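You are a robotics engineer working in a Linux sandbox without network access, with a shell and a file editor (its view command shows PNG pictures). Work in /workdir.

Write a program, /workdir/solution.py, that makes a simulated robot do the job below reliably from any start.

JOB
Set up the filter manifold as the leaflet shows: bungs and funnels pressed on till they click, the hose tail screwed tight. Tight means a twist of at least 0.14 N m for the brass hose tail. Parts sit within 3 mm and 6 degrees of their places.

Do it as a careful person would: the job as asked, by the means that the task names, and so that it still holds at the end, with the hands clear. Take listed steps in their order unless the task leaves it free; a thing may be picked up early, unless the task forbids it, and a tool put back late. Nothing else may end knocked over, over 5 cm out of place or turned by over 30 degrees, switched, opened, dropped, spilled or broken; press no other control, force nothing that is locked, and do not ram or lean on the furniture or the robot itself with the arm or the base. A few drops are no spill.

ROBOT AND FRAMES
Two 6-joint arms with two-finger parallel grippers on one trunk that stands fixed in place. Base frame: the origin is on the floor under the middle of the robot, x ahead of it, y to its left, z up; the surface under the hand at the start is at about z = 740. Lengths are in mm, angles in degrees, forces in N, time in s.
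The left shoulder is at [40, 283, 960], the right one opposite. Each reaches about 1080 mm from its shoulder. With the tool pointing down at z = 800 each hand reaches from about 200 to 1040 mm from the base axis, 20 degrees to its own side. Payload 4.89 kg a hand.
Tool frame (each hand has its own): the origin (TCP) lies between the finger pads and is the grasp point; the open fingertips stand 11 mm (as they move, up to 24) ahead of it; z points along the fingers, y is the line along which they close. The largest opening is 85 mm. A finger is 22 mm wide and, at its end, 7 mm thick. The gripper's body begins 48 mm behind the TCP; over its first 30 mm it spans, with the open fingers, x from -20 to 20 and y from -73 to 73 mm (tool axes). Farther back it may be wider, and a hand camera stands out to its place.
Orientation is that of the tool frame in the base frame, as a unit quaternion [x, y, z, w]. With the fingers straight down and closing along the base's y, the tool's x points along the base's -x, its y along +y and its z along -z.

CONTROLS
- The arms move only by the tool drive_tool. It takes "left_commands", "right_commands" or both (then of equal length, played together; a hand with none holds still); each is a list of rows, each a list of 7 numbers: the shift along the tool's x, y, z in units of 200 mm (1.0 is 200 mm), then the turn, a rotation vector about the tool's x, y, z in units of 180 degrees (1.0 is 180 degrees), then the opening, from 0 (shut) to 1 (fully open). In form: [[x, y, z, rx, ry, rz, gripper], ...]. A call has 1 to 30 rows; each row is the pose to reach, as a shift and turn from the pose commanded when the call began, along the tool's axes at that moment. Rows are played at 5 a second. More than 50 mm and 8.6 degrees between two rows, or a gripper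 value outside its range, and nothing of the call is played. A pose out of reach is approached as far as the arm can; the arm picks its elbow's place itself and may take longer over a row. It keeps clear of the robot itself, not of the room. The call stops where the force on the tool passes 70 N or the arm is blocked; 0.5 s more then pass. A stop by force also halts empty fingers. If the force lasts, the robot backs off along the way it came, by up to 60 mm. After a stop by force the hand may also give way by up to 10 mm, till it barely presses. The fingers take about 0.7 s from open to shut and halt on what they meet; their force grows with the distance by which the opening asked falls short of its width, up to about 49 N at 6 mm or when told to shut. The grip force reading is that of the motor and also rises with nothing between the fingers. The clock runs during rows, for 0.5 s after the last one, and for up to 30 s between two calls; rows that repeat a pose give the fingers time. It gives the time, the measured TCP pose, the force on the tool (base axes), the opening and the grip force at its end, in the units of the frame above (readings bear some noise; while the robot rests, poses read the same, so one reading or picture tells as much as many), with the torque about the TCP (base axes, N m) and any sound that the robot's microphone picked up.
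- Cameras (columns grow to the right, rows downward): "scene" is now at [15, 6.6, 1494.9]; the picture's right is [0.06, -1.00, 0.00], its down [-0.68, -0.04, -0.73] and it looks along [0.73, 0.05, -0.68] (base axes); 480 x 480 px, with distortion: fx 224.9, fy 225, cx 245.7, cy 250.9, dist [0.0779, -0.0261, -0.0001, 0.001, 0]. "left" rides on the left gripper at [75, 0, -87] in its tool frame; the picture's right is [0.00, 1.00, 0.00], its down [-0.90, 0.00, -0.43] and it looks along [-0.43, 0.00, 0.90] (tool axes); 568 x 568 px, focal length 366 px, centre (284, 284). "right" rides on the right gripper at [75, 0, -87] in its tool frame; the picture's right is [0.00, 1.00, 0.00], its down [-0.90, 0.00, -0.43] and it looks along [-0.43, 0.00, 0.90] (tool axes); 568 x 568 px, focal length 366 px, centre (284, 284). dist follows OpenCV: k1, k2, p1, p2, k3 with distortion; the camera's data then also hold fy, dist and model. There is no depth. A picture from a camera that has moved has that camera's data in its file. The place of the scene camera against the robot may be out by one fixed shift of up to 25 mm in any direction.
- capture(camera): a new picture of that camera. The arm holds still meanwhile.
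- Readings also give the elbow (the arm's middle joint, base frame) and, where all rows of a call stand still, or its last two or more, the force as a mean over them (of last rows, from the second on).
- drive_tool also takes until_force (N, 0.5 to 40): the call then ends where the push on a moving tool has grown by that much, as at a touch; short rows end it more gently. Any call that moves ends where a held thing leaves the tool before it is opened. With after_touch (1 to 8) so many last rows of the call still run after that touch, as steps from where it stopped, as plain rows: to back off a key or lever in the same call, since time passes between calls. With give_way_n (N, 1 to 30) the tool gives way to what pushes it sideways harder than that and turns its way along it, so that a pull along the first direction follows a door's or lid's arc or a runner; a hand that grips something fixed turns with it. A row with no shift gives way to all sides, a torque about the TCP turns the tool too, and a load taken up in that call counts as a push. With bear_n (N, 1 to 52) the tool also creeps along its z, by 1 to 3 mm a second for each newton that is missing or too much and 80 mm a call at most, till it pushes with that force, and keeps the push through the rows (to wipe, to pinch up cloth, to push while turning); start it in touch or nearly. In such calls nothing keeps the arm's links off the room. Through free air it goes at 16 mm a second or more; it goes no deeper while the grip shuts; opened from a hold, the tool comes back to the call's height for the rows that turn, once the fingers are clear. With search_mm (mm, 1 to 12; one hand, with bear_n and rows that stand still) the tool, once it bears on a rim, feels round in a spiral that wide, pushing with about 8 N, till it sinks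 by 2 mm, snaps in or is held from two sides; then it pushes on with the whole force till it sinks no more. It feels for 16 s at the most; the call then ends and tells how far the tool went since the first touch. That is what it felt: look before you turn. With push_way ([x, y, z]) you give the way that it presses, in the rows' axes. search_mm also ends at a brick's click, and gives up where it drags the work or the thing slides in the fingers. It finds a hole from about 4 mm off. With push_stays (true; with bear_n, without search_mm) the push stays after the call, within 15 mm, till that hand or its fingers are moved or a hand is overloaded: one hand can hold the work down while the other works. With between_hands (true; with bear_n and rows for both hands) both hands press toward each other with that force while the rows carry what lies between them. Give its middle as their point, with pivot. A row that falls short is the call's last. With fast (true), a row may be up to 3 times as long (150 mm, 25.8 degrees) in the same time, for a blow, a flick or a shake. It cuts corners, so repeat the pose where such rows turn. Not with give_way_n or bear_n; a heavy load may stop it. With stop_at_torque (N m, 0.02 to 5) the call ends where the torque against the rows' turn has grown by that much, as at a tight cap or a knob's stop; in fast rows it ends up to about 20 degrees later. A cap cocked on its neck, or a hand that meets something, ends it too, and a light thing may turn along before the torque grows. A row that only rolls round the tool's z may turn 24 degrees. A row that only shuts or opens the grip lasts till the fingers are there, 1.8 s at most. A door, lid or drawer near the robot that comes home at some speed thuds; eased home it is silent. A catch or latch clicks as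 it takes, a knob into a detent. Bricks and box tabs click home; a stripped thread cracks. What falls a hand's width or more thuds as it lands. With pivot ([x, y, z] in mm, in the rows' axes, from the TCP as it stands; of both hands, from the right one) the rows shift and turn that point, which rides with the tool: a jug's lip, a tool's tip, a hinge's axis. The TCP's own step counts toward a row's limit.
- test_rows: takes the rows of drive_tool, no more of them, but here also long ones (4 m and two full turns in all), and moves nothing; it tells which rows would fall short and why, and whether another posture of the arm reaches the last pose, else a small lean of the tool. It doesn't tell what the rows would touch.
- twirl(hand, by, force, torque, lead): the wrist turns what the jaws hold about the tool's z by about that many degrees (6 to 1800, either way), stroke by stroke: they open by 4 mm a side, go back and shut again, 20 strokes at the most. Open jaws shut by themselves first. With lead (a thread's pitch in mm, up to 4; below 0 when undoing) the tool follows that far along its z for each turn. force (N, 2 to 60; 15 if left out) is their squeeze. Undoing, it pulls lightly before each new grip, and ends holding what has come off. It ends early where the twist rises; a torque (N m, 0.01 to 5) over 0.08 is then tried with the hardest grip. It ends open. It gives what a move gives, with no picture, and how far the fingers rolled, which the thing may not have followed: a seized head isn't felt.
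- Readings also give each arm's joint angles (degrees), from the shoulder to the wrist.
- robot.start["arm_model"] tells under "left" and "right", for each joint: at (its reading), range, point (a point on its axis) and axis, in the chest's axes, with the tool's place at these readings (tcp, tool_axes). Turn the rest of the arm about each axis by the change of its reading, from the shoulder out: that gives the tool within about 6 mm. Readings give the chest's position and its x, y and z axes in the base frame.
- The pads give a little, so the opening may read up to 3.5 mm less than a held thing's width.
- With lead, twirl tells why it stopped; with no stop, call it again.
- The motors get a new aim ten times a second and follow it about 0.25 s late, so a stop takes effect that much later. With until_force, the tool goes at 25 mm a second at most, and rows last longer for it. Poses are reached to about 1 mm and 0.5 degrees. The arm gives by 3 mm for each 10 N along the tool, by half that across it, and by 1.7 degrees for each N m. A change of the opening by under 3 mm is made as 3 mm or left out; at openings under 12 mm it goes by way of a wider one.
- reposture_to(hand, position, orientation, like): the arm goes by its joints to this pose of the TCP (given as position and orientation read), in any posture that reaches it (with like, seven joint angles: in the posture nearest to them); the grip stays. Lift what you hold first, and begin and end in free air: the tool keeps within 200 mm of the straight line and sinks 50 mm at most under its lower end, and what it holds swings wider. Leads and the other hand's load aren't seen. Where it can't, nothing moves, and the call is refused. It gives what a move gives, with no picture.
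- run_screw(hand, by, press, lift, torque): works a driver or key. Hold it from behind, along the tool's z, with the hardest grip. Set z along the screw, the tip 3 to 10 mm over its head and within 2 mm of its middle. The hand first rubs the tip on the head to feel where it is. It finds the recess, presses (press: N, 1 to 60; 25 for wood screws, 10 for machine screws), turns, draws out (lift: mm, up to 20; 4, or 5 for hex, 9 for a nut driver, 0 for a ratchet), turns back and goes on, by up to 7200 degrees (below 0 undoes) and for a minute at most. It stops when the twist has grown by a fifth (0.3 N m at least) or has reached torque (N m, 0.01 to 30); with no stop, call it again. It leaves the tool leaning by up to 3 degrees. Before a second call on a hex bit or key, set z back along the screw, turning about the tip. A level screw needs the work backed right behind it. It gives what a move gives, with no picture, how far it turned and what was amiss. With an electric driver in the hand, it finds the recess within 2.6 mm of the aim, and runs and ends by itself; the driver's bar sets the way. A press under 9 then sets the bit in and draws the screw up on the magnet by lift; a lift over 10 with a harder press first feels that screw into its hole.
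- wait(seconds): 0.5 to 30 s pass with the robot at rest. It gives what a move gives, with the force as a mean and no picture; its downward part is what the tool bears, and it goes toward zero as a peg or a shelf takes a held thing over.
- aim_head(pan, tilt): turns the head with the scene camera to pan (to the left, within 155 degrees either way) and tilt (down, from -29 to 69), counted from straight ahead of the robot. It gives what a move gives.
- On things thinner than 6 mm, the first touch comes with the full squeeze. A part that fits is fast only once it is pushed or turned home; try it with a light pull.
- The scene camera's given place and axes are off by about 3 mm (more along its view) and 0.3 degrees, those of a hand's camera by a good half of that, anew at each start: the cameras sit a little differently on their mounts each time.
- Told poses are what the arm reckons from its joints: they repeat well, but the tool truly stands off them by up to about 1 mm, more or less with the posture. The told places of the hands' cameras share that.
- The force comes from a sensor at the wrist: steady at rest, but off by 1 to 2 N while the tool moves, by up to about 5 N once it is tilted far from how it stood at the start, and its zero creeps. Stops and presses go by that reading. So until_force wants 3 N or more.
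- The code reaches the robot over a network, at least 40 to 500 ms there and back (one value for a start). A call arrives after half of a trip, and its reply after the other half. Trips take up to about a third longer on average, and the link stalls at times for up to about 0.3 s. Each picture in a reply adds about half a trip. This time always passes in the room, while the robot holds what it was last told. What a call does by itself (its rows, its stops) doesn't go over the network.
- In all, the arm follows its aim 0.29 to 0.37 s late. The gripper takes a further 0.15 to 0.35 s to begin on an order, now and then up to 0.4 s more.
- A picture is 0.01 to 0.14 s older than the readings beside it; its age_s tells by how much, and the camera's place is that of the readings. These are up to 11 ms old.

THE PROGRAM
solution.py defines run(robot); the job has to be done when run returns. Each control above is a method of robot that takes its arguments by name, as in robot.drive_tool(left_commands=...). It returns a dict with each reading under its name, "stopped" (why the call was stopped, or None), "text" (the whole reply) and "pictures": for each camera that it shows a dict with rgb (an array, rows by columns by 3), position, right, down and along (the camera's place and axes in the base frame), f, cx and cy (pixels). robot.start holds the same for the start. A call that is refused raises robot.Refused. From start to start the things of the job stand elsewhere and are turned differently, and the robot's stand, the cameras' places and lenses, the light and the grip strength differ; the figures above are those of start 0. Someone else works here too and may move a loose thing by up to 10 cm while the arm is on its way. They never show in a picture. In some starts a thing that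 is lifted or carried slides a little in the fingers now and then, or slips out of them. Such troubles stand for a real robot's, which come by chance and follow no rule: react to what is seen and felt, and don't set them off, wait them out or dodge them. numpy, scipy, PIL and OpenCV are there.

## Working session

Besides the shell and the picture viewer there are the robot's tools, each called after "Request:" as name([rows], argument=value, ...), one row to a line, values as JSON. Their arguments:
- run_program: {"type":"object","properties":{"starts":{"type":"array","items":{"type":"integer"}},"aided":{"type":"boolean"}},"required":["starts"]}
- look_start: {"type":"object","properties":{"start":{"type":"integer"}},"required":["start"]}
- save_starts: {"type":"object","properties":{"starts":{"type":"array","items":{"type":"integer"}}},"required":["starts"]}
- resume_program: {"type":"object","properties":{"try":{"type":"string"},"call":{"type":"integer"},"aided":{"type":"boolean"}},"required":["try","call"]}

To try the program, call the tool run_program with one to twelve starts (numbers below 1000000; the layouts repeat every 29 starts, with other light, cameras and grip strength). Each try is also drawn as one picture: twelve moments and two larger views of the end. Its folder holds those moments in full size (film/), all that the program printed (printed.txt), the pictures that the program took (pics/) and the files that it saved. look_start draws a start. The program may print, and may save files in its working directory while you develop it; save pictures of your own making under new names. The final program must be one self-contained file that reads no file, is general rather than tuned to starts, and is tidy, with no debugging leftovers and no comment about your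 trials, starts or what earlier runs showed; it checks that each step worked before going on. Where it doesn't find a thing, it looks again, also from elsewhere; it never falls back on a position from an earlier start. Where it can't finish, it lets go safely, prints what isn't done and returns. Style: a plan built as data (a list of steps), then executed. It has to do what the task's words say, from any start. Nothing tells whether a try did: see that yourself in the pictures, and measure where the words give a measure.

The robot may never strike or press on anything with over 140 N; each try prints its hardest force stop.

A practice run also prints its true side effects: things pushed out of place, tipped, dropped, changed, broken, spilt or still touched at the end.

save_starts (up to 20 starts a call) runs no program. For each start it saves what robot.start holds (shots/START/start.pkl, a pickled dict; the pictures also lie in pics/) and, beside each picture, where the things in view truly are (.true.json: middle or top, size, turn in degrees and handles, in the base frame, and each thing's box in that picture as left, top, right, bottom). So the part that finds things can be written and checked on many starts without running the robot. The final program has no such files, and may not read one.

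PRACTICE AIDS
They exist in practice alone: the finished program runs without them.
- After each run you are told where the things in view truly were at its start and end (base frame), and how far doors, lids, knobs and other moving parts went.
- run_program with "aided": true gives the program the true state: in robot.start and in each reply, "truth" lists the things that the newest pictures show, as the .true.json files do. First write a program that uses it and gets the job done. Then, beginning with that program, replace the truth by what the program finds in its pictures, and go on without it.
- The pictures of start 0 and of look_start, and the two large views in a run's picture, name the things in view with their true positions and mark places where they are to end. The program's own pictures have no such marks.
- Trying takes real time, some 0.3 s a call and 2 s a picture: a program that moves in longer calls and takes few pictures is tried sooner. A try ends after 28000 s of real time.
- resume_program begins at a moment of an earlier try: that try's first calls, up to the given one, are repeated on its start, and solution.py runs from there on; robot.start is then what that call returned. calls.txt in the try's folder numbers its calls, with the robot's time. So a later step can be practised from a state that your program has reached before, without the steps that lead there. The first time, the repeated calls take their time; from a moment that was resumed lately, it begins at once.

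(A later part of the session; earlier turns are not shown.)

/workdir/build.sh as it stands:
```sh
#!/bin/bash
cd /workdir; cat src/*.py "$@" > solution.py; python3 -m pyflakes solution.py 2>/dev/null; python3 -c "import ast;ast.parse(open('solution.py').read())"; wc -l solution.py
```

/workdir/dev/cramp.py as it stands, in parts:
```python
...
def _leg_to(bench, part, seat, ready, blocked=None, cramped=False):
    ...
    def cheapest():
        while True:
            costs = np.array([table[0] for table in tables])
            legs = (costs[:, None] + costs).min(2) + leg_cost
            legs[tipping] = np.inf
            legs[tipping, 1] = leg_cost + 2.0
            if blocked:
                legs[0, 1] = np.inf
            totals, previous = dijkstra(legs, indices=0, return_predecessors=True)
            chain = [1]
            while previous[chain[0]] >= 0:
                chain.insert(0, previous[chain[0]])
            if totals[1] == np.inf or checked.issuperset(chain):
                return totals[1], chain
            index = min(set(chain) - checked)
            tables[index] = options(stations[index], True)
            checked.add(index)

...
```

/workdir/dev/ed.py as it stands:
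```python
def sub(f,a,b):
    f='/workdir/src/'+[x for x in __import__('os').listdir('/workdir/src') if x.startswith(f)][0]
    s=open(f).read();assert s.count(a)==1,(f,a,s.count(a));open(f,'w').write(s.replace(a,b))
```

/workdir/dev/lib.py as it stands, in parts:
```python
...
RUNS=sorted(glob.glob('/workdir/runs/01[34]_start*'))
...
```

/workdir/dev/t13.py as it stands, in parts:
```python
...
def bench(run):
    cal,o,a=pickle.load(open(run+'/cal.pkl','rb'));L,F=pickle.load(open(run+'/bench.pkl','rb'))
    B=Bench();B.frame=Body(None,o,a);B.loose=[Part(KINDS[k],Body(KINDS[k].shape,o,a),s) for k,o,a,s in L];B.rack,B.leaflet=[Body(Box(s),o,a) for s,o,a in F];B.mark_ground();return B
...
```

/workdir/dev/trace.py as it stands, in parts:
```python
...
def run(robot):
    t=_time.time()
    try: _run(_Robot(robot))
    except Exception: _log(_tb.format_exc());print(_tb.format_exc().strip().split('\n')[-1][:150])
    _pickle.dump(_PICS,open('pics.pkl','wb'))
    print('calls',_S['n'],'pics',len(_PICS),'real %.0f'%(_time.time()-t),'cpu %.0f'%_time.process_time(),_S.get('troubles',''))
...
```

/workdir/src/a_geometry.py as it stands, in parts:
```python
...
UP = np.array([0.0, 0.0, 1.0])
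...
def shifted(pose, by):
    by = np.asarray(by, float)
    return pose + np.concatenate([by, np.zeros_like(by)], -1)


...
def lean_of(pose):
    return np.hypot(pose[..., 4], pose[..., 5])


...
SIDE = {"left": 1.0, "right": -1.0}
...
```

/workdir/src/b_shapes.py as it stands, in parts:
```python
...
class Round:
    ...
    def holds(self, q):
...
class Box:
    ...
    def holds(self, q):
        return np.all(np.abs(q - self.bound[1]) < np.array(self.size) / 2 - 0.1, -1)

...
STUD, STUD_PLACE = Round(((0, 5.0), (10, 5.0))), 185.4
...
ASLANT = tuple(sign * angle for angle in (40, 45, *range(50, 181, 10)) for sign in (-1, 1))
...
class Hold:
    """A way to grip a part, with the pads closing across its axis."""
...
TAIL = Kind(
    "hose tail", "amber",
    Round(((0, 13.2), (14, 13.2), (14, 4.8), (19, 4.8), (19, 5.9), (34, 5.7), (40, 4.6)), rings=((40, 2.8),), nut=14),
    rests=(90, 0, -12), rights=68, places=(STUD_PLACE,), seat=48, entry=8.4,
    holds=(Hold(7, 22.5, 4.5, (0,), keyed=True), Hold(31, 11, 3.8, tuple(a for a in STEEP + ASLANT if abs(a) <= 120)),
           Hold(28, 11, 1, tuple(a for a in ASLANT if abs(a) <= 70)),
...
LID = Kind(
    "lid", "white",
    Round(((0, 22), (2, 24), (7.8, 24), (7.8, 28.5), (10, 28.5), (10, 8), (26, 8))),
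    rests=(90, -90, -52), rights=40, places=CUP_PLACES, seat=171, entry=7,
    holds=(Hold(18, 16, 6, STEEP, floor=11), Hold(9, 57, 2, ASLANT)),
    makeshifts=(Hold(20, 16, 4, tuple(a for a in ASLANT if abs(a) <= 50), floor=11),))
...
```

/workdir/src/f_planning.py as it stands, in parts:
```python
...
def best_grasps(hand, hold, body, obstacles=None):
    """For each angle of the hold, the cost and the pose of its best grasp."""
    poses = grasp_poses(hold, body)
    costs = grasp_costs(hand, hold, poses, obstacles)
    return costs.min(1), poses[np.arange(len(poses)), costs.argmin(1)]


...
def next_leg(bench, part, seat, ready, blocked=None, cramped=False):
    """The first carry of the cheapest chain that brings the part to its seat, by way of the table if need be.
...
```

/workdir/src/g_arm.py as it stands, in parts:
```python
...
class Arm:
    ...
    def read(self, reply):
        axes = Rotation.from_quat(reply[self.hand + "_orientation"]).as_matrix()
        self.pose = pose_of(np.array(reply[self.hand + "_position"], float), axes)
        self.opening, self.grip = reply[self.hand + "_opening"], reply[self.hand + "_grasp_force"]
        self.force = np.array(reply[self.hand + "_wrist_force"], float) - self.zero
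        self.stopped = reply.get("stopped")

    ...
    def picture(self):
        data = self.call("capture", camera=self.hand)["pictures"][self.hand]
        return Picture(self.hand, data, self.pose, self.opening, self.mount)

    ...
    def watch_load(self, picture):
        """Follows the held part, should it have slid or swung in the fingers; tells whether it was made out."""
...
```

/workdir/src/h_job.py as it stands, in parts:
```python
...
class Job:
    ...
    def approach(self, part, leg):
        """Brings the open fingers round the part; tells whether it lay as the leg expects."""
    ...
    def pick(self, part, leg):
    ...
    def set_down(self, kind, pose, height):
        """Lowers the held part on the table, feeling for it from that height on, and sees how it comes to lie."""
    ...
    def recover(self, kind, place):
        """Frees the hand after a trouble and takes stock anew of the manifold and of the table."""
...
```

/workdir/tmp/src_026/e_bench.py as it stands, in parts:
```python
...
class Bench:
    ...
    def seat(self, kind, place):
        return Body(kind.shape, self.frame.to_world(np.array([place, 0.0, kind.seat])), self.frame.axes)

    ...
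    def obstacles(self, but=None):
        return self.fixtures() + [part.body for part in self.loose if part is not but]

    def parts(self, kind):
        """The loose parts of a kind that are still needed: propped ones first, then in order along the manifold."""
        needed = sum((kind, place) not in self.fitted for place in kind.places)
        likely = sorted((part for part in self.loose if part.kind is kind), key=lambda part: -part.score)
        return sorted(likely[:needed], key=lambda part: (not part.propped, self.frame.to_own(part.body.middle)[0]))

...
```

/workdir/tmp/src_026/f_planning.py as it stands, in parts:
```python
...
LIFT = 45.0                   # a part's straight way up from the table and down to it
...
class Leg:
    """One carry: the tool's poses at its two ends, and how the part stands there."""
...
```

```bash
cd /workdir && cp tmp/final_026.py solution.py && md5sum solution.py && echo "== 17" && sed -n '/===== hose tail/,$p' runs/027_start17/log.txt | head -24 | cut -c1-230; echo; grep -n -i "70\b.*N\|force passed\|passed" runs/027_start17/log.txt | cut -c1-230 | head; echo "== 17 lid"; grep -e '--- pick lid' -e 'XXXX' runs/027_start17/log.txt | sed -n '3,9p;$p' | cut -c1-220; echo "== 101 bung"; grep -e '--- pick bung' runs/027_start101/log.txt | sed -n '3,8p' | cut -c1-220; echo "== 10 bung"; grep -e '--- pick bung' runs/027_start10/log.txt | sed -n '3,9p' | cut -c1-220
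```

```text
4ba5c06d78c46481de83dd13f5b29a3a  solution.py
== 17
  31   55.3 ===== hose tail 185.4
  31   55.3 --- pick hose tail [ 827.6 -227.2  751.4] [ 1.   0.3 -0. ] right 7 [ 815.2 -230.8  773.2   15.8   -0.     0.1] [691.2 -43.8 772.3 116.5  23.1  -2.2] True
  32   74.8    l move<travel<park 14  [ 379.8  639.6 1080.     0.1    0.2   -0.2] F [0.2, -0.8, 0.5] o 85.1 g 0.1  
  33   78.7    r move<travel<approach 15  [ 815.5 -231.8  840.9   15.6   -0.3   -0.2] F [-0.1, -0.3, -0.4] o 33.6 g 0.0  
  34   78.7    r PICTURE 14 approach
  34   78.7       confirm hose tail [ 829.6 -228.1  751.4] True sup 0.65 n 0 ch [ 0. -0.  0.  0.  0.  0.] 
  35   83.1    r feel<approach 14 {'until_force': 8} [ 817.3 -231.5  773.5   14.8    0.1    0.2] F [-0.2, 0.1, -0.1] o 33.6 g 0.0  
  36   83.1    r PICTURE 15 pick
  36   83.1       confirm hose tail [ 830.  -228.1  751.4] True sup 0.59 n 0 ch [0.4 0.  0.  0.  0.  0.9] 
  37   85.7    r set_opening<pick 3  [ 818.4 -231.8  786.2   14.8    0.3    0.3] F [-0.8, -0.5, 3.0] o 0.0 g 45.2 the held thing left the tool; the comman 
  38   87.1    r set_opening<pick 3  [ 818.4 -231.8  786.2   14.8    0.4    0.3] F [-0.9, -0.4, 2.9] o 0.0 g 45.2  
  38   87.1 !!!!! Trouble the fingers closed on 0 mm, not on the hose tail
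  38   87.1 +++ recover
  39   88.9    r set_opening<withdraw<free_hand 3  [ 818.5 -231.6  786.6   14.8    0.4    0.3] F [-0.7, -0.2, 2.8] o 10.1 g 0.1  
  40   90.1    r withdraw<free_hand<recover 2  [ 818.8 -232.6  855.2   14.8    0.4    0.3] F [-0.2, 0.1, 0.0] o 10.1 g 0.1  
  41   92.5    r move<travel<view 4  [ 850.8 -268.6 1017.6    0.1  -10.     7.5] F [0.1, 0.1, 0.3] o 85.1 g 0.0  
  42   92.5    r PICTURE 16 view<recover
  43   94.5    r move<travel<view 5  [789.8 -87.5 924.3  -0.  -14.9   0. ] F [0.2, -0.3, -0.1] o 85.1 g 0.0  
  44   94.5    r PICTURE 17 view<review<recover
  44   94.5       manifold True sup 0.64 n 387 ch [ 0.9  1.8  0.   0.   0.  -0.2] ERR [0.7 0.4] -0.0
  44   94.5       seated False sup 0.28 n 0 ch [ 2.8 -0.9  4.6  0.   0.  10.4] hose tail False 
  45   99.7    r move<travel<park 16  [ 379.4 -639.4 1080.1    0.1   -0.2   -0. ] F [0.3, 0.6, -0.2] o 85.1 g 0.2  
  46  102.1    l move<travel<view 8  [ 706.8  498.  1064.2   -0.2  -15.2    0.3] F [-0.5, -0.3, 0.1] o 85.1 g 0.1  
  47  102.1    l PICTURE 18 view<overview<recover

80:  67  137.9    r set_opening<pick 3  [ 816.4 -215.6  786.1    2.3    0.2    0.1] F [-1.6, -0.2, 2.3] o 0.0 g 46.4 the force on the tool passed its limit a {'stops so far': '1, the hardest at 70 N'}
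81:  68  139.3    r set_opening<pick 3  [ 816.4 -215.6  786.     2.3    0.3    0.1] F [0.2, 0.0, 2.9] o 0.0 g 47.2  {'stops so far': '1, the hardest at 70 N'}
84:  69  141.6    r set_opening<withdraw<free_hand 3  [ 816.5 -215.6  786.3    2.3    0.3    0.1] F [-0.2, -0.4, 2.7] o 10.1 g 0.7  {'stops so far': '1, the hardest at 70 N'}
85:  70  142.8    r withdraw<free_hand<recover 2  [ 815.7 -215.8  854.6    2.3    0.3    0.1] F [-0.7, -0.2, -0.4] o 10.1 g 0.0  {'stops so far': '1, the hardest at 70 N'}
86:  71  145.1    r move<travel<view 4  [ 848.1 -252.4 1018.1   -0.    -9.9    7.5] F [0.0, 0.7, 0.0] o 85.1 g 0.2  {'stops so far': '1, the hardest at 70 N'}
88:  73  147.1    r move<travel<view 5  [789.5 -86.3 924.7  -0.1 -14.9  -0.2] F [-0.3, 0.2, -0.1] o 85.1 g 0.0  {'stops so far': '1, the hardest at 70 N'}
92:  75  152.2    r move<travel<park 16  [ 380.3 -640.9 1078.     0.1   -0.1    0.1] F [-0.3, 0.0, -0.4] o 85.1 g 0.1  {'stops so far': '1, the hardest at 70 N'}
93:  76  154.7    l move<travel<view 8  [ 707.3  499.6 1065.8    0.1  -15.1    0.2] F [-0.1, -0.1, -0.1] o 85.1 g 0.1  {'stops so far': '1, the hardest at 70 N'}
95:  78  156.7    l move<travel<view 5  [ 890.5  499.4 1069.9    0.1   -0.1   -0. ] F [0.4, 0.5, 0.3] o 85.1 g 0.1  {'stops so far': '1, the hardest at 70 N'}
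97:  80  158.8    l move<travel<view 5  [ 890.3  283.4 1067.6    0.    -0.1   -7.5] F [0.5, 0.0, 0.1] o 85.1 g 0.1  {'stops so far': '1, the hardest at 70 N'}
== 17 lid
 789 1490.3 --- pick lid [624.1  65.1 753. ] [0. 0. 1.] left 18 [624.1  65.1 776.2 -20.    0.   -0. ] [759.5 202.  947.2  -4.6   0.   -0. ] True
 803 1513.8 --- pick lid [567.6 -44.9 753. ] [0. 0. 1.] left 18 [567.6 -44.9 776.2 -30.    0.   -0. ] [750.8  97.3 947.2 -14.6   0.   -0. ] True
 817 1538.2 --- pick lid [ 620.7 -282.2  753. ] [0. 0. 1.] left 18 [ 613.7 -276.4  777.6  -40.    19.2  -16.1] [ 588.  -110.   788.3   -0.   -25.     0. ] False
 833 1566.9 --- pick lid [ 568.6 -117.3  753. ] [0. 0. 1.] left 18 [ 561.3 -111.8  777.6  -36.9   20.   -15. ] [584.2 -44.2 788.3 -45.  -17.7  17.7] False
 849 1592.3 --- pick lid [574.2 -25.1 753. ] [0. 0. 1.] left 18 [582.4 -29.  777.6 -25.2 -22.6  10.6] [ 565.8 -100.8  788.3  -45.    17.7  -17.7] False
 863 1615.7 --- pick lid [ 576.5 -120.4  753. ] [0. 0. 1.] left 18 [ 569.3 -114.7  777.6  -38.4   19.6  -15.5] [584.2 -44.2 788.3 -45.  -17.7  17.7] False
 879 1641.5 --- pick lid [565.7 -32.9 753. ] [0. 0. 1.] left 18 [573.8 -37.2 777.6 -28.2 -22.   11.8] [ 590.8 -175.8  788.3  -45.    17.7  -17.7] False
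1419 2469.9 XXXXX gave up a part does not get to its seat
== 101 bung
 266  522.9 --- pick bung [699.4 -66.2 753. ] [0. 0. 1.] left 19 [696.7 -64.6 777.2 -30.    8.7  -5. ] [703.7 -63.7 780.2 -45.   -7.1   7.1] False
 280  547.9 --- pick bung [696.5 -55.8 753. ] [0. 0. 1.] left 19 [699.5 -57.1 777.2 -23.3  -9.2   4. ] [ 721.3 -106.3  780.2  -45.     7.1   -7.1] False
 294  570.4 --- pick bung [ 727.6 -113.   753. ] [0. 0. 1.] left 19 [ 725.  -111.2  777.2  -34.1    8.3   -5.6] [705.3  40.6 780.1  -9.7 -10.1  -1.7] False
 309  595.0 --- pick bung [695.1  41.1 753. ] [0. 0. 1.] left 19 [692.1  42.2 777.2 -20.8   9.4  -3.5] [705.3 115.  780.2  -0.  -10.    0. ] False
 323  617.3 --- pick bung [694.8 115.4 753. ] [0. 0. 1.] left 19 [691.8 116.4 777.2 -19.8   9.4  -3.4] [705.3 115.  780.2  -0.  -10.    0. ] False
 337  640.3 --- pick bung [693.9 115.  753. ] [0. 0. 1.] left 19 [697.  113.9 777.2 -18.8  -9.5   3.2] [694.7 114.4 780.1  -9.7  10.1   1.7] False
== 10 bung
 164  438.2 --- pick bung [599.1 -18.9 753. ] [0. 0. 1.] left 19 [596.3 -17.3 777.2 -30.    8.7  -5. ] [780.3 165.  780.2  -0.  -10.    0. ] False
 178  468.6 --- pick bung [769.6 165.5 753. ] [0. 0. 1.] left 19 [766.4 166.  777.2  -8.4   9.9  -1.5] [780.3 165.  780.2  -0.  -10.    0. ] False
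 193  498.0 --- pick bung [769.6 166.2 753. ] [0. 0. 1.] left 19 [766.4 166.7 777.2  -7.9   9.9  -1.4] [780.3 165.  780.2  -0.  -10.    0. ] False
 207  525.7 --- pick bung [768.8 165.5 753. ] [0. 0. 1.] left 19 [765.6 166.  777.2  -8.5   9.9  -1.5] [780.3 165.  780.2  -0.  -10.    0. ] False
 221  553.2 --- pick bung [769.8 165.1 753. ] [0. 0. 1.] left 19 [766.6 165.6 777.2  -8.6   9.9  -1.5] [780.3 165.  780.2  -0.  -10.    0. ] False
 236  583.4 --- pick bung [769.9 165.1 753. ] [0. 0. 1.] left 19 [766.8 165.5 777.2  -8.6   9.9  -1.5] [780.3 165.  780.2  -0.  -10.    0. ] False
 250  611.2 --- pick bung [769.7 165.4 753. ] [0. 0. 1.] left 19 [766.6 165.9 777.2  -9.7   9.9  -1.7] [780.3 165.  780.2  -0.  -10.    0. ] False
```

```bash
cd /workdir/dev && cat > t55.py <<'E'
from lib import *
from t13 import bench
import multiprocessing as mp
def one(run):
    B=bench(run);part=B.parts(TAIL)[0];leg=next_leg(B,part,B.seat(TAIL,STUD_PLACE),'right')
    return '%s:%s%g/%g/%d/%d'%(run[-2:],leg.hand[0],leg.hold.height,leg.hold.bite,lean_of(leg.pick),lean_of(leg.put))
if __name__=='__main__':
    with mp.Pool(2) as P: print(' '.join(P.map(one,RUNS)))
E
python3 t55.py > ../tmp/before.txt
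python3 - <<'E'
from ed import sub
sub('b','''           Hold(7, 23, 2, tuple(a for a in ASLANT if 50 <= abs(a) <= 130))))''','''           Hold(7, 23, 2, (-130, -120, -60, -50, 50, 60, 120, 130)),
           Hold(7, 25, 6, tuple(a for a in ASLANT if 70 <= abs(a) <= 110))))''')
E
python3 t55.py > ../tmp/after.txt; cat ../tmp/before.txt; cmp ../tmp/before.txt ../tmp/after.txt && echo same || cat ../tmp/after.txt
python3 - <<'E'
s=open('cramp.py').read()
s=s.replace("legs[tipping, 1] = leg_cost + 2.0","pass")
open('cramp.py','w').write(s)
open('nut.py','w').write('''

# ======== practice only: tries the nut grips on the lying tail and the slanted grip on a lid's knob
def _try(s,kind,hold,angle):
    B=s.bench;part=B.parts(kind)[0];h=replace(hold,angles=(angle,-angle),play=10.,margin=1.);ob=B.obstacles(part)
    opts=[(c,hand,p) for hand in SIDE for c,p in zip(*best_grasps(hand,h,part.body,ob))];c,hand,p=min(opts,key=lambda o:o[0])
    if c==np.inf: return print(kind.name,angle,'no grasp')
    leg=Leg(hand,h,p,p,part.body,part.body,False)
    try:
        if not s.approach(part,leg): return print(kind.name,angle,'approach false')
        s.pick(part,leg);o=s.arm.opening;ok=s.arm.watch_load(s.arm.picture())
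        s.set_down(kind,shifted(s.arm.aim,-LIFT*UP),10);print(kind.name,hold.bite,angle,'held at',o,'seen',ok)
    except Trouble as t:
        print(kind.name,hold.bite,angle,t);s.recover(kind,kind.places[0])
PLAN=PLAN[:1]+[('x',_try,(TAIL,TAIL.holds[4],a)) for a in (90,70,110)]+[('x',_try,(TAIL,TAIL.holds[3],a)) for a in (60,120,50)]+[('x',_try,(LID,LID.makeshifts[0],a)) for a in (40,50)]+PLAN[-1:]
''')
E
cd .. && ./build.sh dev/trace.py dev/nut.py
```

```text
29:l31/3.8/40/50 30:r31/3.8/40/50 31:r31/3.8/30/38 32:l7/2/29/38 33:r31/3.8/40/50 34:r31/3.8/44/45 36:r31/3.8/2/0 39:r31/3.8/30/38 41:r31/3.8/39/50 42:r31/3.8/39/50 44:r31/3.8/40/50 47:r31/3.8/0/0 49:r31/3.8/21/48 50:r31/3.8/40/49 51:r31/3.8/45/45 55:r31/3.8/20/48
../tmp/before.txt ../tmp/after.txt differ: byte 104, line 1
29:l31/3.8/40/50 30:r31/3.8/40/50 31:r31/3.8/30/38 32:l7/2/29/38 33:r31/3.8/40/50 34:r31/3.8/44/45 36:r7/6/2/0 39:r31/3.8/30/38 41:r31/3.8/39/50 42:r31/3.8/39/50 44:r31/3.8/40/50 47:r7/6/0/0 49:r31/3.8/21/48 50:r31/3.8/40/49 51:r31/3.8/45/45 55:r31/3.8/20/48
2106 solution.py
```

Request:
run_program(starts=[17,10,3], aided=true)

```text
start 17: the program ran to its end; ended at 197 s after 119 calls; force stops 0; side effects: none; picture: runs/028_start17/film.png
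truly, at the start (base frame, mm): steel manifold middle [750.0, 81.0, 779.0], turned -95.0 degrees; blue filter base middle [939.0, 462.0, 765.0], turned -115.0 degrees; white support disc middle [665.0, 395.0, 776.0], turned -90.0 degrees; funnel lid middle [622.0, -283.0, 753.0], turned 82.0 degrees; blue filter base middle [574.0, 45.0, 765.0], turned 25.0 degrees; white support disc middle [740.0, 395.0, 776.0], turned -90.0 degrees; funnel lid middle [568.0, -44.0, 753.0], turned -22.0 degrees; blue filter base middle [567.0, 462.0, 765.0], turned -157.0 degrees; white support disc middle [815.0, 395.0, 776.0], turned -90.0 degrees; funnel lid middle [891.0, -49.0, 753.0], turned 179.0 degrees; red bung middle [900.0, 142.0, 753.0], turned -176.0 degrees; amber funnel middle [561.0, -184.0, 767.0], turned -104.0 degrees; red bung middle [559.0, 169.0, 753.0], turned -17.0 degrees; amber funnel middle [659.0, -181.0, 767.0], turned -70.0 degrees; red bung middle [748.0, -182.0, 753.0], turned 5.0 degrees; amber funnel middle [908.0, -326.0, 767.0], turned 84.0 degrees
truly, at the end (base frame, mm): steel manifold middle [750.0, 81.0, 779.0], turned -95.0 degrees; blue filter base middle [939.0, 462.0, 765.0], turned -115.0 degrees; white support disc middle [665.0, 395.0, 776.0], turned -90.0 degrees; funnel lid middle [622.0, -283.0, 753.0], turned 82.0 degrees; blue filter base middle [574.0, 45.0, 765.0], turned 25.0 degrees; white support disc middle [740.0, 395.0, 776.0], turned -90.0 degrees; funnel lid middle [568.0, -44.0, 753.0], turned -22.0 degrees; blue filter base middle [567.0, 462.0, 765.0], turned -157.0 degrees; white support disc middle [815.0, 395.0, 776.0], turned -90.0 degrees; funnel lid middle [892.0, -48.0, 753.0], turned 179.0 degrees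; red bung middle [900.0, 142.0, 753.0], turned -176.0 degrees; amber funnel middle [561.0, -184.0, 767.0], turned -104.0 degrees; red bung middle [559.0, 169.0, 753.0], turned -17.0 degrees; amber funnel middle [659.0, -181.0, 767.0], turned -70.0 degrees; red bung middle [748.0, -182.0, 753.0], turned 5.0 degrees; amber funnel middle [908.0, -326.0, 767.0], turned 84.0 degrees
hose tail 6 90 held at 26.0 seen True
hose tail 6 70 held at 26.0 seen True
hose tail 6 110 held at 26.0 seen True
hose tail 60 no grasp
hose tail 2 120 held at 26.0 seen True
hose tail 50 no grasp
lid 4 40 held at 16.0 seen True
lid 4 50 held at 16.0 seen True
The filter manifold is set up.
calls 119 pics 48 real 211 cpu 32

start 10: the program ran to its end; ended at 249 s after 122 calls; force stops 0; side effects: none; picture: runs/028_start10/film.png
truly, at the start (base frame, mm): steel manifold middle [888.0, 85.0, 779.0], turned -91.0 degrees; blue filter base middle [838.0, 501.0, 765.0], turned 38.0 degrees; white support disc middle [715.0, 395.0, 776.0], turned -90.0 degrees; funnel lid middle [695.0, -290.0, 753.0], turned -12.0 degrees; blue filter base middle [599.0, 112.0, 765.0], turned -158.0 degrees; white support disc middle [790.0, 395.0, 776.0], turned -90.0 degrees; funnel lid middle [604.0, -258.0, 753.0], turned -15.0 degrees; blue filter base middle [618.0, 347.0, 765.0], turned -118.0 degrees; white support disc middle [865.0, 395.0, 776.0], turned -90.0 degrees; funnel lid middle [947.0, -272.0, 753.0], turned 168.0 degrees; red bung middle [657.0, 28.0, 753.0], turned -50.0 degrees; amber funnel middle [772.0, -93.0, 767.0], turned 63.0 degrees; red bung middle [599.0, -19.0, 753.0], turned 180.0 degrees; amber funnel middle [666.0, -101.0, 767.0], turned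 -169.0 degrees; red bung middle [719.0, 179.0, 753.0], turned 120.0 degrees; amber funnel middle [693.0, -197.0, 767.0], turned -10.0 degrees
truly, at the end (base frame, mm): steel manifold middle [888.0, 85.0, 779.0], turned -91.0 degrees; blue filter base middle [838.0, 501.0, 765.0], turned 38.0 degrees; white support disc middle [715.0, 395.0, 776.0], turned -90.0 degrees; funnel lid middle [695.0, -290.0, 753.0], turned -12.0 degrees; blue filter base middle [599.0, 112.0, 765.0], turned -158.0 degrees; white support disc middle [790.0, 395.0, 776.0], turned -90.0 degrees; funnel lid middle [605.0, -258.0, 753.0], turned -14.0 degrees; blue filter base middle [618.0, 347.0, 765.0], turned -118.0 degrees; white support disc middle [865.0, 395.0, 776.0], turned -90.0 degrees; funnel lid middle [947.0, -272.0, 753.0], turned 168.0 degrees; red bung middle [657.0, 28.0, 753.0], turned -50.0 degrees; amber funnel middle [772.0, -93.0, 767.0], turned 63.0 degrees; red bung middle [599.0, -19.0, 753.0], turned 180.0 degrees; amber funnel middle [666.0, -101.0, 767.0], turned -169.0 degrees; red bung middle [719.0, 179.0, 753.0], turned 120.0 degrees; amber funnel middle [693.0, -197.0, 767.0], turned -10.0 degrees
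hose tail 6 90 held at 25.7 seen True
hose tail 6 70 held at 26.1 seen True
hose tail 6 110 held at 26.1 seen True
hose tail 2 60 held at 25.7 seen True
hose tail 120 approach false
hose tail 50 no grasp
lid 4 40 held at 16.0 seen True
lid 4 50 held at 16.0 seen True
The filter manifold is set up.
calls 122 pics 49 real 253 cpu 35

start 3: the program ran to its end; ended at 246 s after 122 calls; force stops 0; side effects: none; picture: runs/028_start3/film.png
truly, at the start (base frame, mm): steel manifold middle [850.0, 222.0, 779.0], turned -90.0 degrees; blue filter base middle [669.0, 363.0, 765.0], turned -5.0 degrees; white support disc middle [687.0, 587.0, 776.0], turned -99.0 degrees; funnel lid middle [774.0, -145.0, 753.0], turned 27.0 degrees; blue filter base middle [952.0, 667.0, 765.0], turned 175.0 degrees; white support disc middle [761.0, 576.0, 776.0], turned -99.0 degrees; funnel lid middle [773.0, -15.0, 753.0], turned -123.0 degrees; blue filter base middle [983.0, 353.0, 765.0], turned -134.0 degrees; white support disc middle [836.0, 564.0, 776.0], turned -99.0 degrees; funnel lid middle [910.0, -187.0, 753.0], turned 15.0 degrees; red bung middle [736.0, 300.0, 753.0], turned 85.0 degrees; amber funnel middle [724.0, 108.0, 767.0], turned -166.0 degrees; red bung middle [747.0, 239.0, 753.0], turned -129.0 degrees; amber funnel middle [966.0, 239.0, 767.0], turned -86.0 degrees; red bung middle [684.0, 28.0, 753.0], turned -85.0 degrees; amber funnel middle [1025.0, -80.0, 767.0], turned 117.0 degrees
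truly, at the end (base frame, mm): steel manifold middle [850.0, 222.0, 779.0], turned -90.0 degrees; blue filter base middle [669.0, 363.0, 765.0], turned -5.0 degrees; white support disc middle [687.0, 587.0, 776.0], turned -99.0 degrees; funnel lid middle [774.0, -145.0, 753.0], turned 27.0 degrees; blue filter base middle [952.0, 667.0, 765.0], turned 175.0 degrees; white support disc middle [761.0, 576.0, 776.0], turned -99.0 degrees; funnel lid middle [771.0, -12.0, 753.0], turned -126.0 degrees; blue filter base middle [983.0, 353.0, 765.0], turned -134.0 degrees; white support disc middle [836.0, 564.0, 776.0], turned -99.0 degrees; funnel lid middle [910.0, -187.0, 753.0], turned 15.0 degrees; red bung middle [736.0, 300.0, 753.0], turned 85.0 degrees; amber funnel middle [724.0, 108.0, 767.0], turned -166.0 degrees; red bung middle [747.0, 239.0, 753.0], turned -129.0 degrees; amber funnel middle [966.0, 239.0, 767.0], turned -86.0 degrees; red bung middle [684.0, 28.0, 753.0], turned -85.0 degrees; amber funnel middle [1025.0, -80.0, 767.0], turned 117.0 degrees
hose tail 90 no grasp
hose tail 6 70 held at 25.9 seen True
hose tail 110 no grasp
hose tail 2 60 held at 25.9 seen True
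hose tail 120 no grasp
hose tail 2 50 held at 25.9 seen True
lid 4 40 the part has left the fingers
lid 4 50 held at 15.9 seen True
The filter manifold is set up.
calls 122 pics 49 real 255 cpu 37 ['82:the part has left the fingers']
```

```bash
cd /workdir && grep -B12 -m1 '!!!!!' runs/028_start3/log.txt | cut -c1-210; ./build.sh && awk 'length>120' solution.py | wc -l; md5sum solution.py; diff tmp/final_026.py solution.py; cp solution.py tmp/final_029.py; rm -rf tmp/src_029; cp -r src tmp/src_029
```

```text
  74  156.6    r move<travel<view 18  [802.5  -9.4 884.6  15.1  -5.2  -0.6] F [0.4, -0.3, -0.9] o 85.3 g 0.1  
  75  156.6    r PICTURE 29 view<approach
  76  160.0    r move<travel<approach 7  [716.9 -32.8 829.6  19.6  37.7  13.9] F [1.3, 2.1, -1.8] o 25.9 g 0.1  
  77  160.0    r PICTURE 30 approach
  77  160.0       confirm lid [772.2 -15.  753. ] True sup 0.70 n 0 ch [-0.7 -0.3 -0.   0.   0.   0. ] ERR [-0.8  0.   0. ] tilt 0.0 true 0
  78  164.6    r feel<approach 14 {'until_force': 8} [759.4 -19.5 776.   19.6  37.7  13.9] F [0.3, 1.6, -1.9] o 25.9 g 0.0  
  79  164.6    r PICTURE 31 pick
  79  164.6       confirm lid [772.1 -14.9 753. ] True sup 0.59 n 0 ch [-0.1  0.1 -0.1  0.   0.   0. ] ERR [-0.9  0.1  0. ] tilt 0.0 true 0
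  80  167.3    r set_opening<pick 3  [759.3 -19.6 776.   19.9  37.8  13.5] F [0.2, 2.0, -1.5] o 15.7 g 46.5  
  81  167.3    r PICTURE 32 pick
  81  167.3       note sup 0.64 n 255 ch [-0.2  0.1  0.2  0.3 -0.2  0. ] at [-0.1  0.1 20.8] ERR [-1.1  0.1  0.2] tilt 0.4 true 0
  82  169.0    r move<pick 2  [759.2 -19.6 821.4  19.9  37.8  13.5] F [0.6, 2.5, -2.0] o 15.7 g 0.0  
  82  169.0 !!!!! Trouble the part has left the fingers
2007 solution.py
0
f7ae2992af2718a3fe1eb59ffb8e4e01  solution.py
7c7
< from dataclasses import dataclass, field
---
> from dataclasses import dataclass, field, replace
365a366,367
>     play: float = 22.0        # how much wider than the part the fingers open on their way to it
>     margin: float = 3.5       # how far the hand keeps from other things
379a382
>     makeshifts: tuple = ()    # further holds that only serve to get it out of a cramped spot
388c391,392
<            Hold(7, 23, 2, tuple(a for a in ASLANT if 50 <= abs(a) <= 130))))
---
>            Hold(7, 23, 2, (-130, -120, -60, -50, 50, 60, 120, 130)),
>            Hold(7, 25, 6, tuple(a for a in ASLANT if 70 <= abs(a) <= 110))))
395c399
<     pressing=Hold(26, 12, 0, STEEP, floor=26))
---
>     pressing=Hold(26, 12, 0, STEEP, floor=26), makeshifts=(Hold(6, 28, 3, STEEP + ASLANT, shut=24),))
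401c405,406
<     holds=(Hold(37, 52, 11, STEEP), Hold(37, 52, 11, ASLANT), Hold(37, 52, 3, STEEP + ASLANT)))
---
>     holds=(Hold(37, 52, 11, STEEP), Hold(37, 52, 11, ASLANT), Hold(37, 52, 3, STEEP + ASLANT)),
>     makeshifts=(Hold(8, 9.6, 4, STEEP + ASLANT),))
414c419,420
<     pressing=Hold(68, 46, 0, STEEP, floor=68))
---
>     pressing=Hold(68, 46, 0, STEEP, floor=68),
>     makeshifts=(Hold(60, 55, 5, STEEP + ASLANT), Hold(8, 52, 5, STEEP + ASLANT)))
419c425,426
<     holds=(Hold(18, 16, 6, STEEP, floor=11), Hold(9, 57, 2, ASLANT)))
---
>     holds=(Hold(18, 16, 6, STEEP, floor=11), Hold(9, 57, 2, ASLANT)),
>     makeshifts=(Hold(20, 16, 4, tuple(a for a in ASLANT if abs(a) <= 50), floor=11),))
1126d1132
< PLAY = 22.0                   # how much wider than a part the fingers open
1257c1263
<         costs[able] += np.where(spare > 4, np.clip(1 - spare / 40, 0, 1) ** 2 + strain, np.inf)
---
>         costs[able] += np.where(spare > hold.margin + 0.5, np.clip(1 - spare / 40, 0, 1) ** 2 + strain, np.inf)
1262c1268
<         checks += [(backed(tried, way), hold.width + PLAY) for way in (0, HOVER / 2, HOVER)]
---
>         checks += [(backed(tried, way), hold.width + hold.play) for way in (0, HOVER / 2, HOVER)]
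1264c1270
<         costs[able] += np.where((floor > 1.8) & (gap > 3.5), 2 * np.clip(1 - gap / 20, 0, 1) ** 2, np.inf)
---
>         costs[able] += np.where((floor > 1.8) & (gap > hold.margin), 2 * np.clip(1 - gap / 20, 0, 1) ** 2, np.inf)
1277c1283
<     floor, gap = gaps(hand, pose[None], hand_balls(hold.width + PLAY), obstacles)
---
>     floor, gap = gaps(hand, pose[None], hand_balls(hold.width + hold.play), obstacles)
1303c1309
< def next_leg(bench, part, seat, ready, blocked=None):
---
> def next_leg(bench, part, seat, ready, blocked=None, cramped=False):
1307c1313,1314
<     carry ends on the table away from that. Gives None if there is no such chain.
---
>     carry ends on the table away from that. With cramped, grips with little room count too. Gives None if there
>     is no such chain.
1310c1317,1318
<     choices = [(hand, hold) for hand in SIDE for hold in kind.holds]
---
>     narrow = tuple(replace(hold, play=10.0, margin=1.0) for hold in kind.holds + kind.makeshifts) if cramped else ()
>     choices = list(product(SIDE, kind.holds + narrow))
1488c1496
<         self.set_opening(width + PLAY)
---
>         self.set_opening(width + self.hold.play if self.hold else width)
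1667c1675
<         arm.asked, arm.hold = min(leg.hold.width + PLAY, OPEN), leg.hold
---
>         arm.asked, arm.hold = leg.hold.width + leg.hold.play, leg.hold
1761c1769
<         bench = self.bench
---
>         bench, hand = self.bench, self.arm.hand
1769,1775c1777,1779
<         for part in bench.parts(kind):
<             leg = not bench.covered(part) and next_leg(bench, part, bench.seat(kind, place), self.arm.hand)
<             if leg:
<                 return part, leg
<         for blocked in bench.parts(kind):
<             for part in bench.neighbours(blocked, 90):
<                 leg = next_leg(bench, part, bench.seat(part.kind, part.kind.places[-1]), self.arm.hand, blocked)
---
>         for cramped in (False, True):
>             for part in bench.parts(kind):
>                 leg = not bench.covered(part) and next_leg(bench, part, bench.seat(kind, place), hand, None, cramped)
1777d1780
<                     blocked.doubtful = True
1778a1782,1787
>             for blocked in bench.parts(kind):
>                 for part in bench.neighbours(blocked, 90):
>                     leg = next_leg(bench, part, bench.seat(part.kind, part.kind.places[-1]), hand, blocked, cramped)
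>                     if leg:
>                         blocked.doubtful = True
>                         return part, leg
1837c1846
<         arm.asked = hold.width + PLAY
---
>         arm.asked, arm.hold = hold.width + hold.play, hold
```

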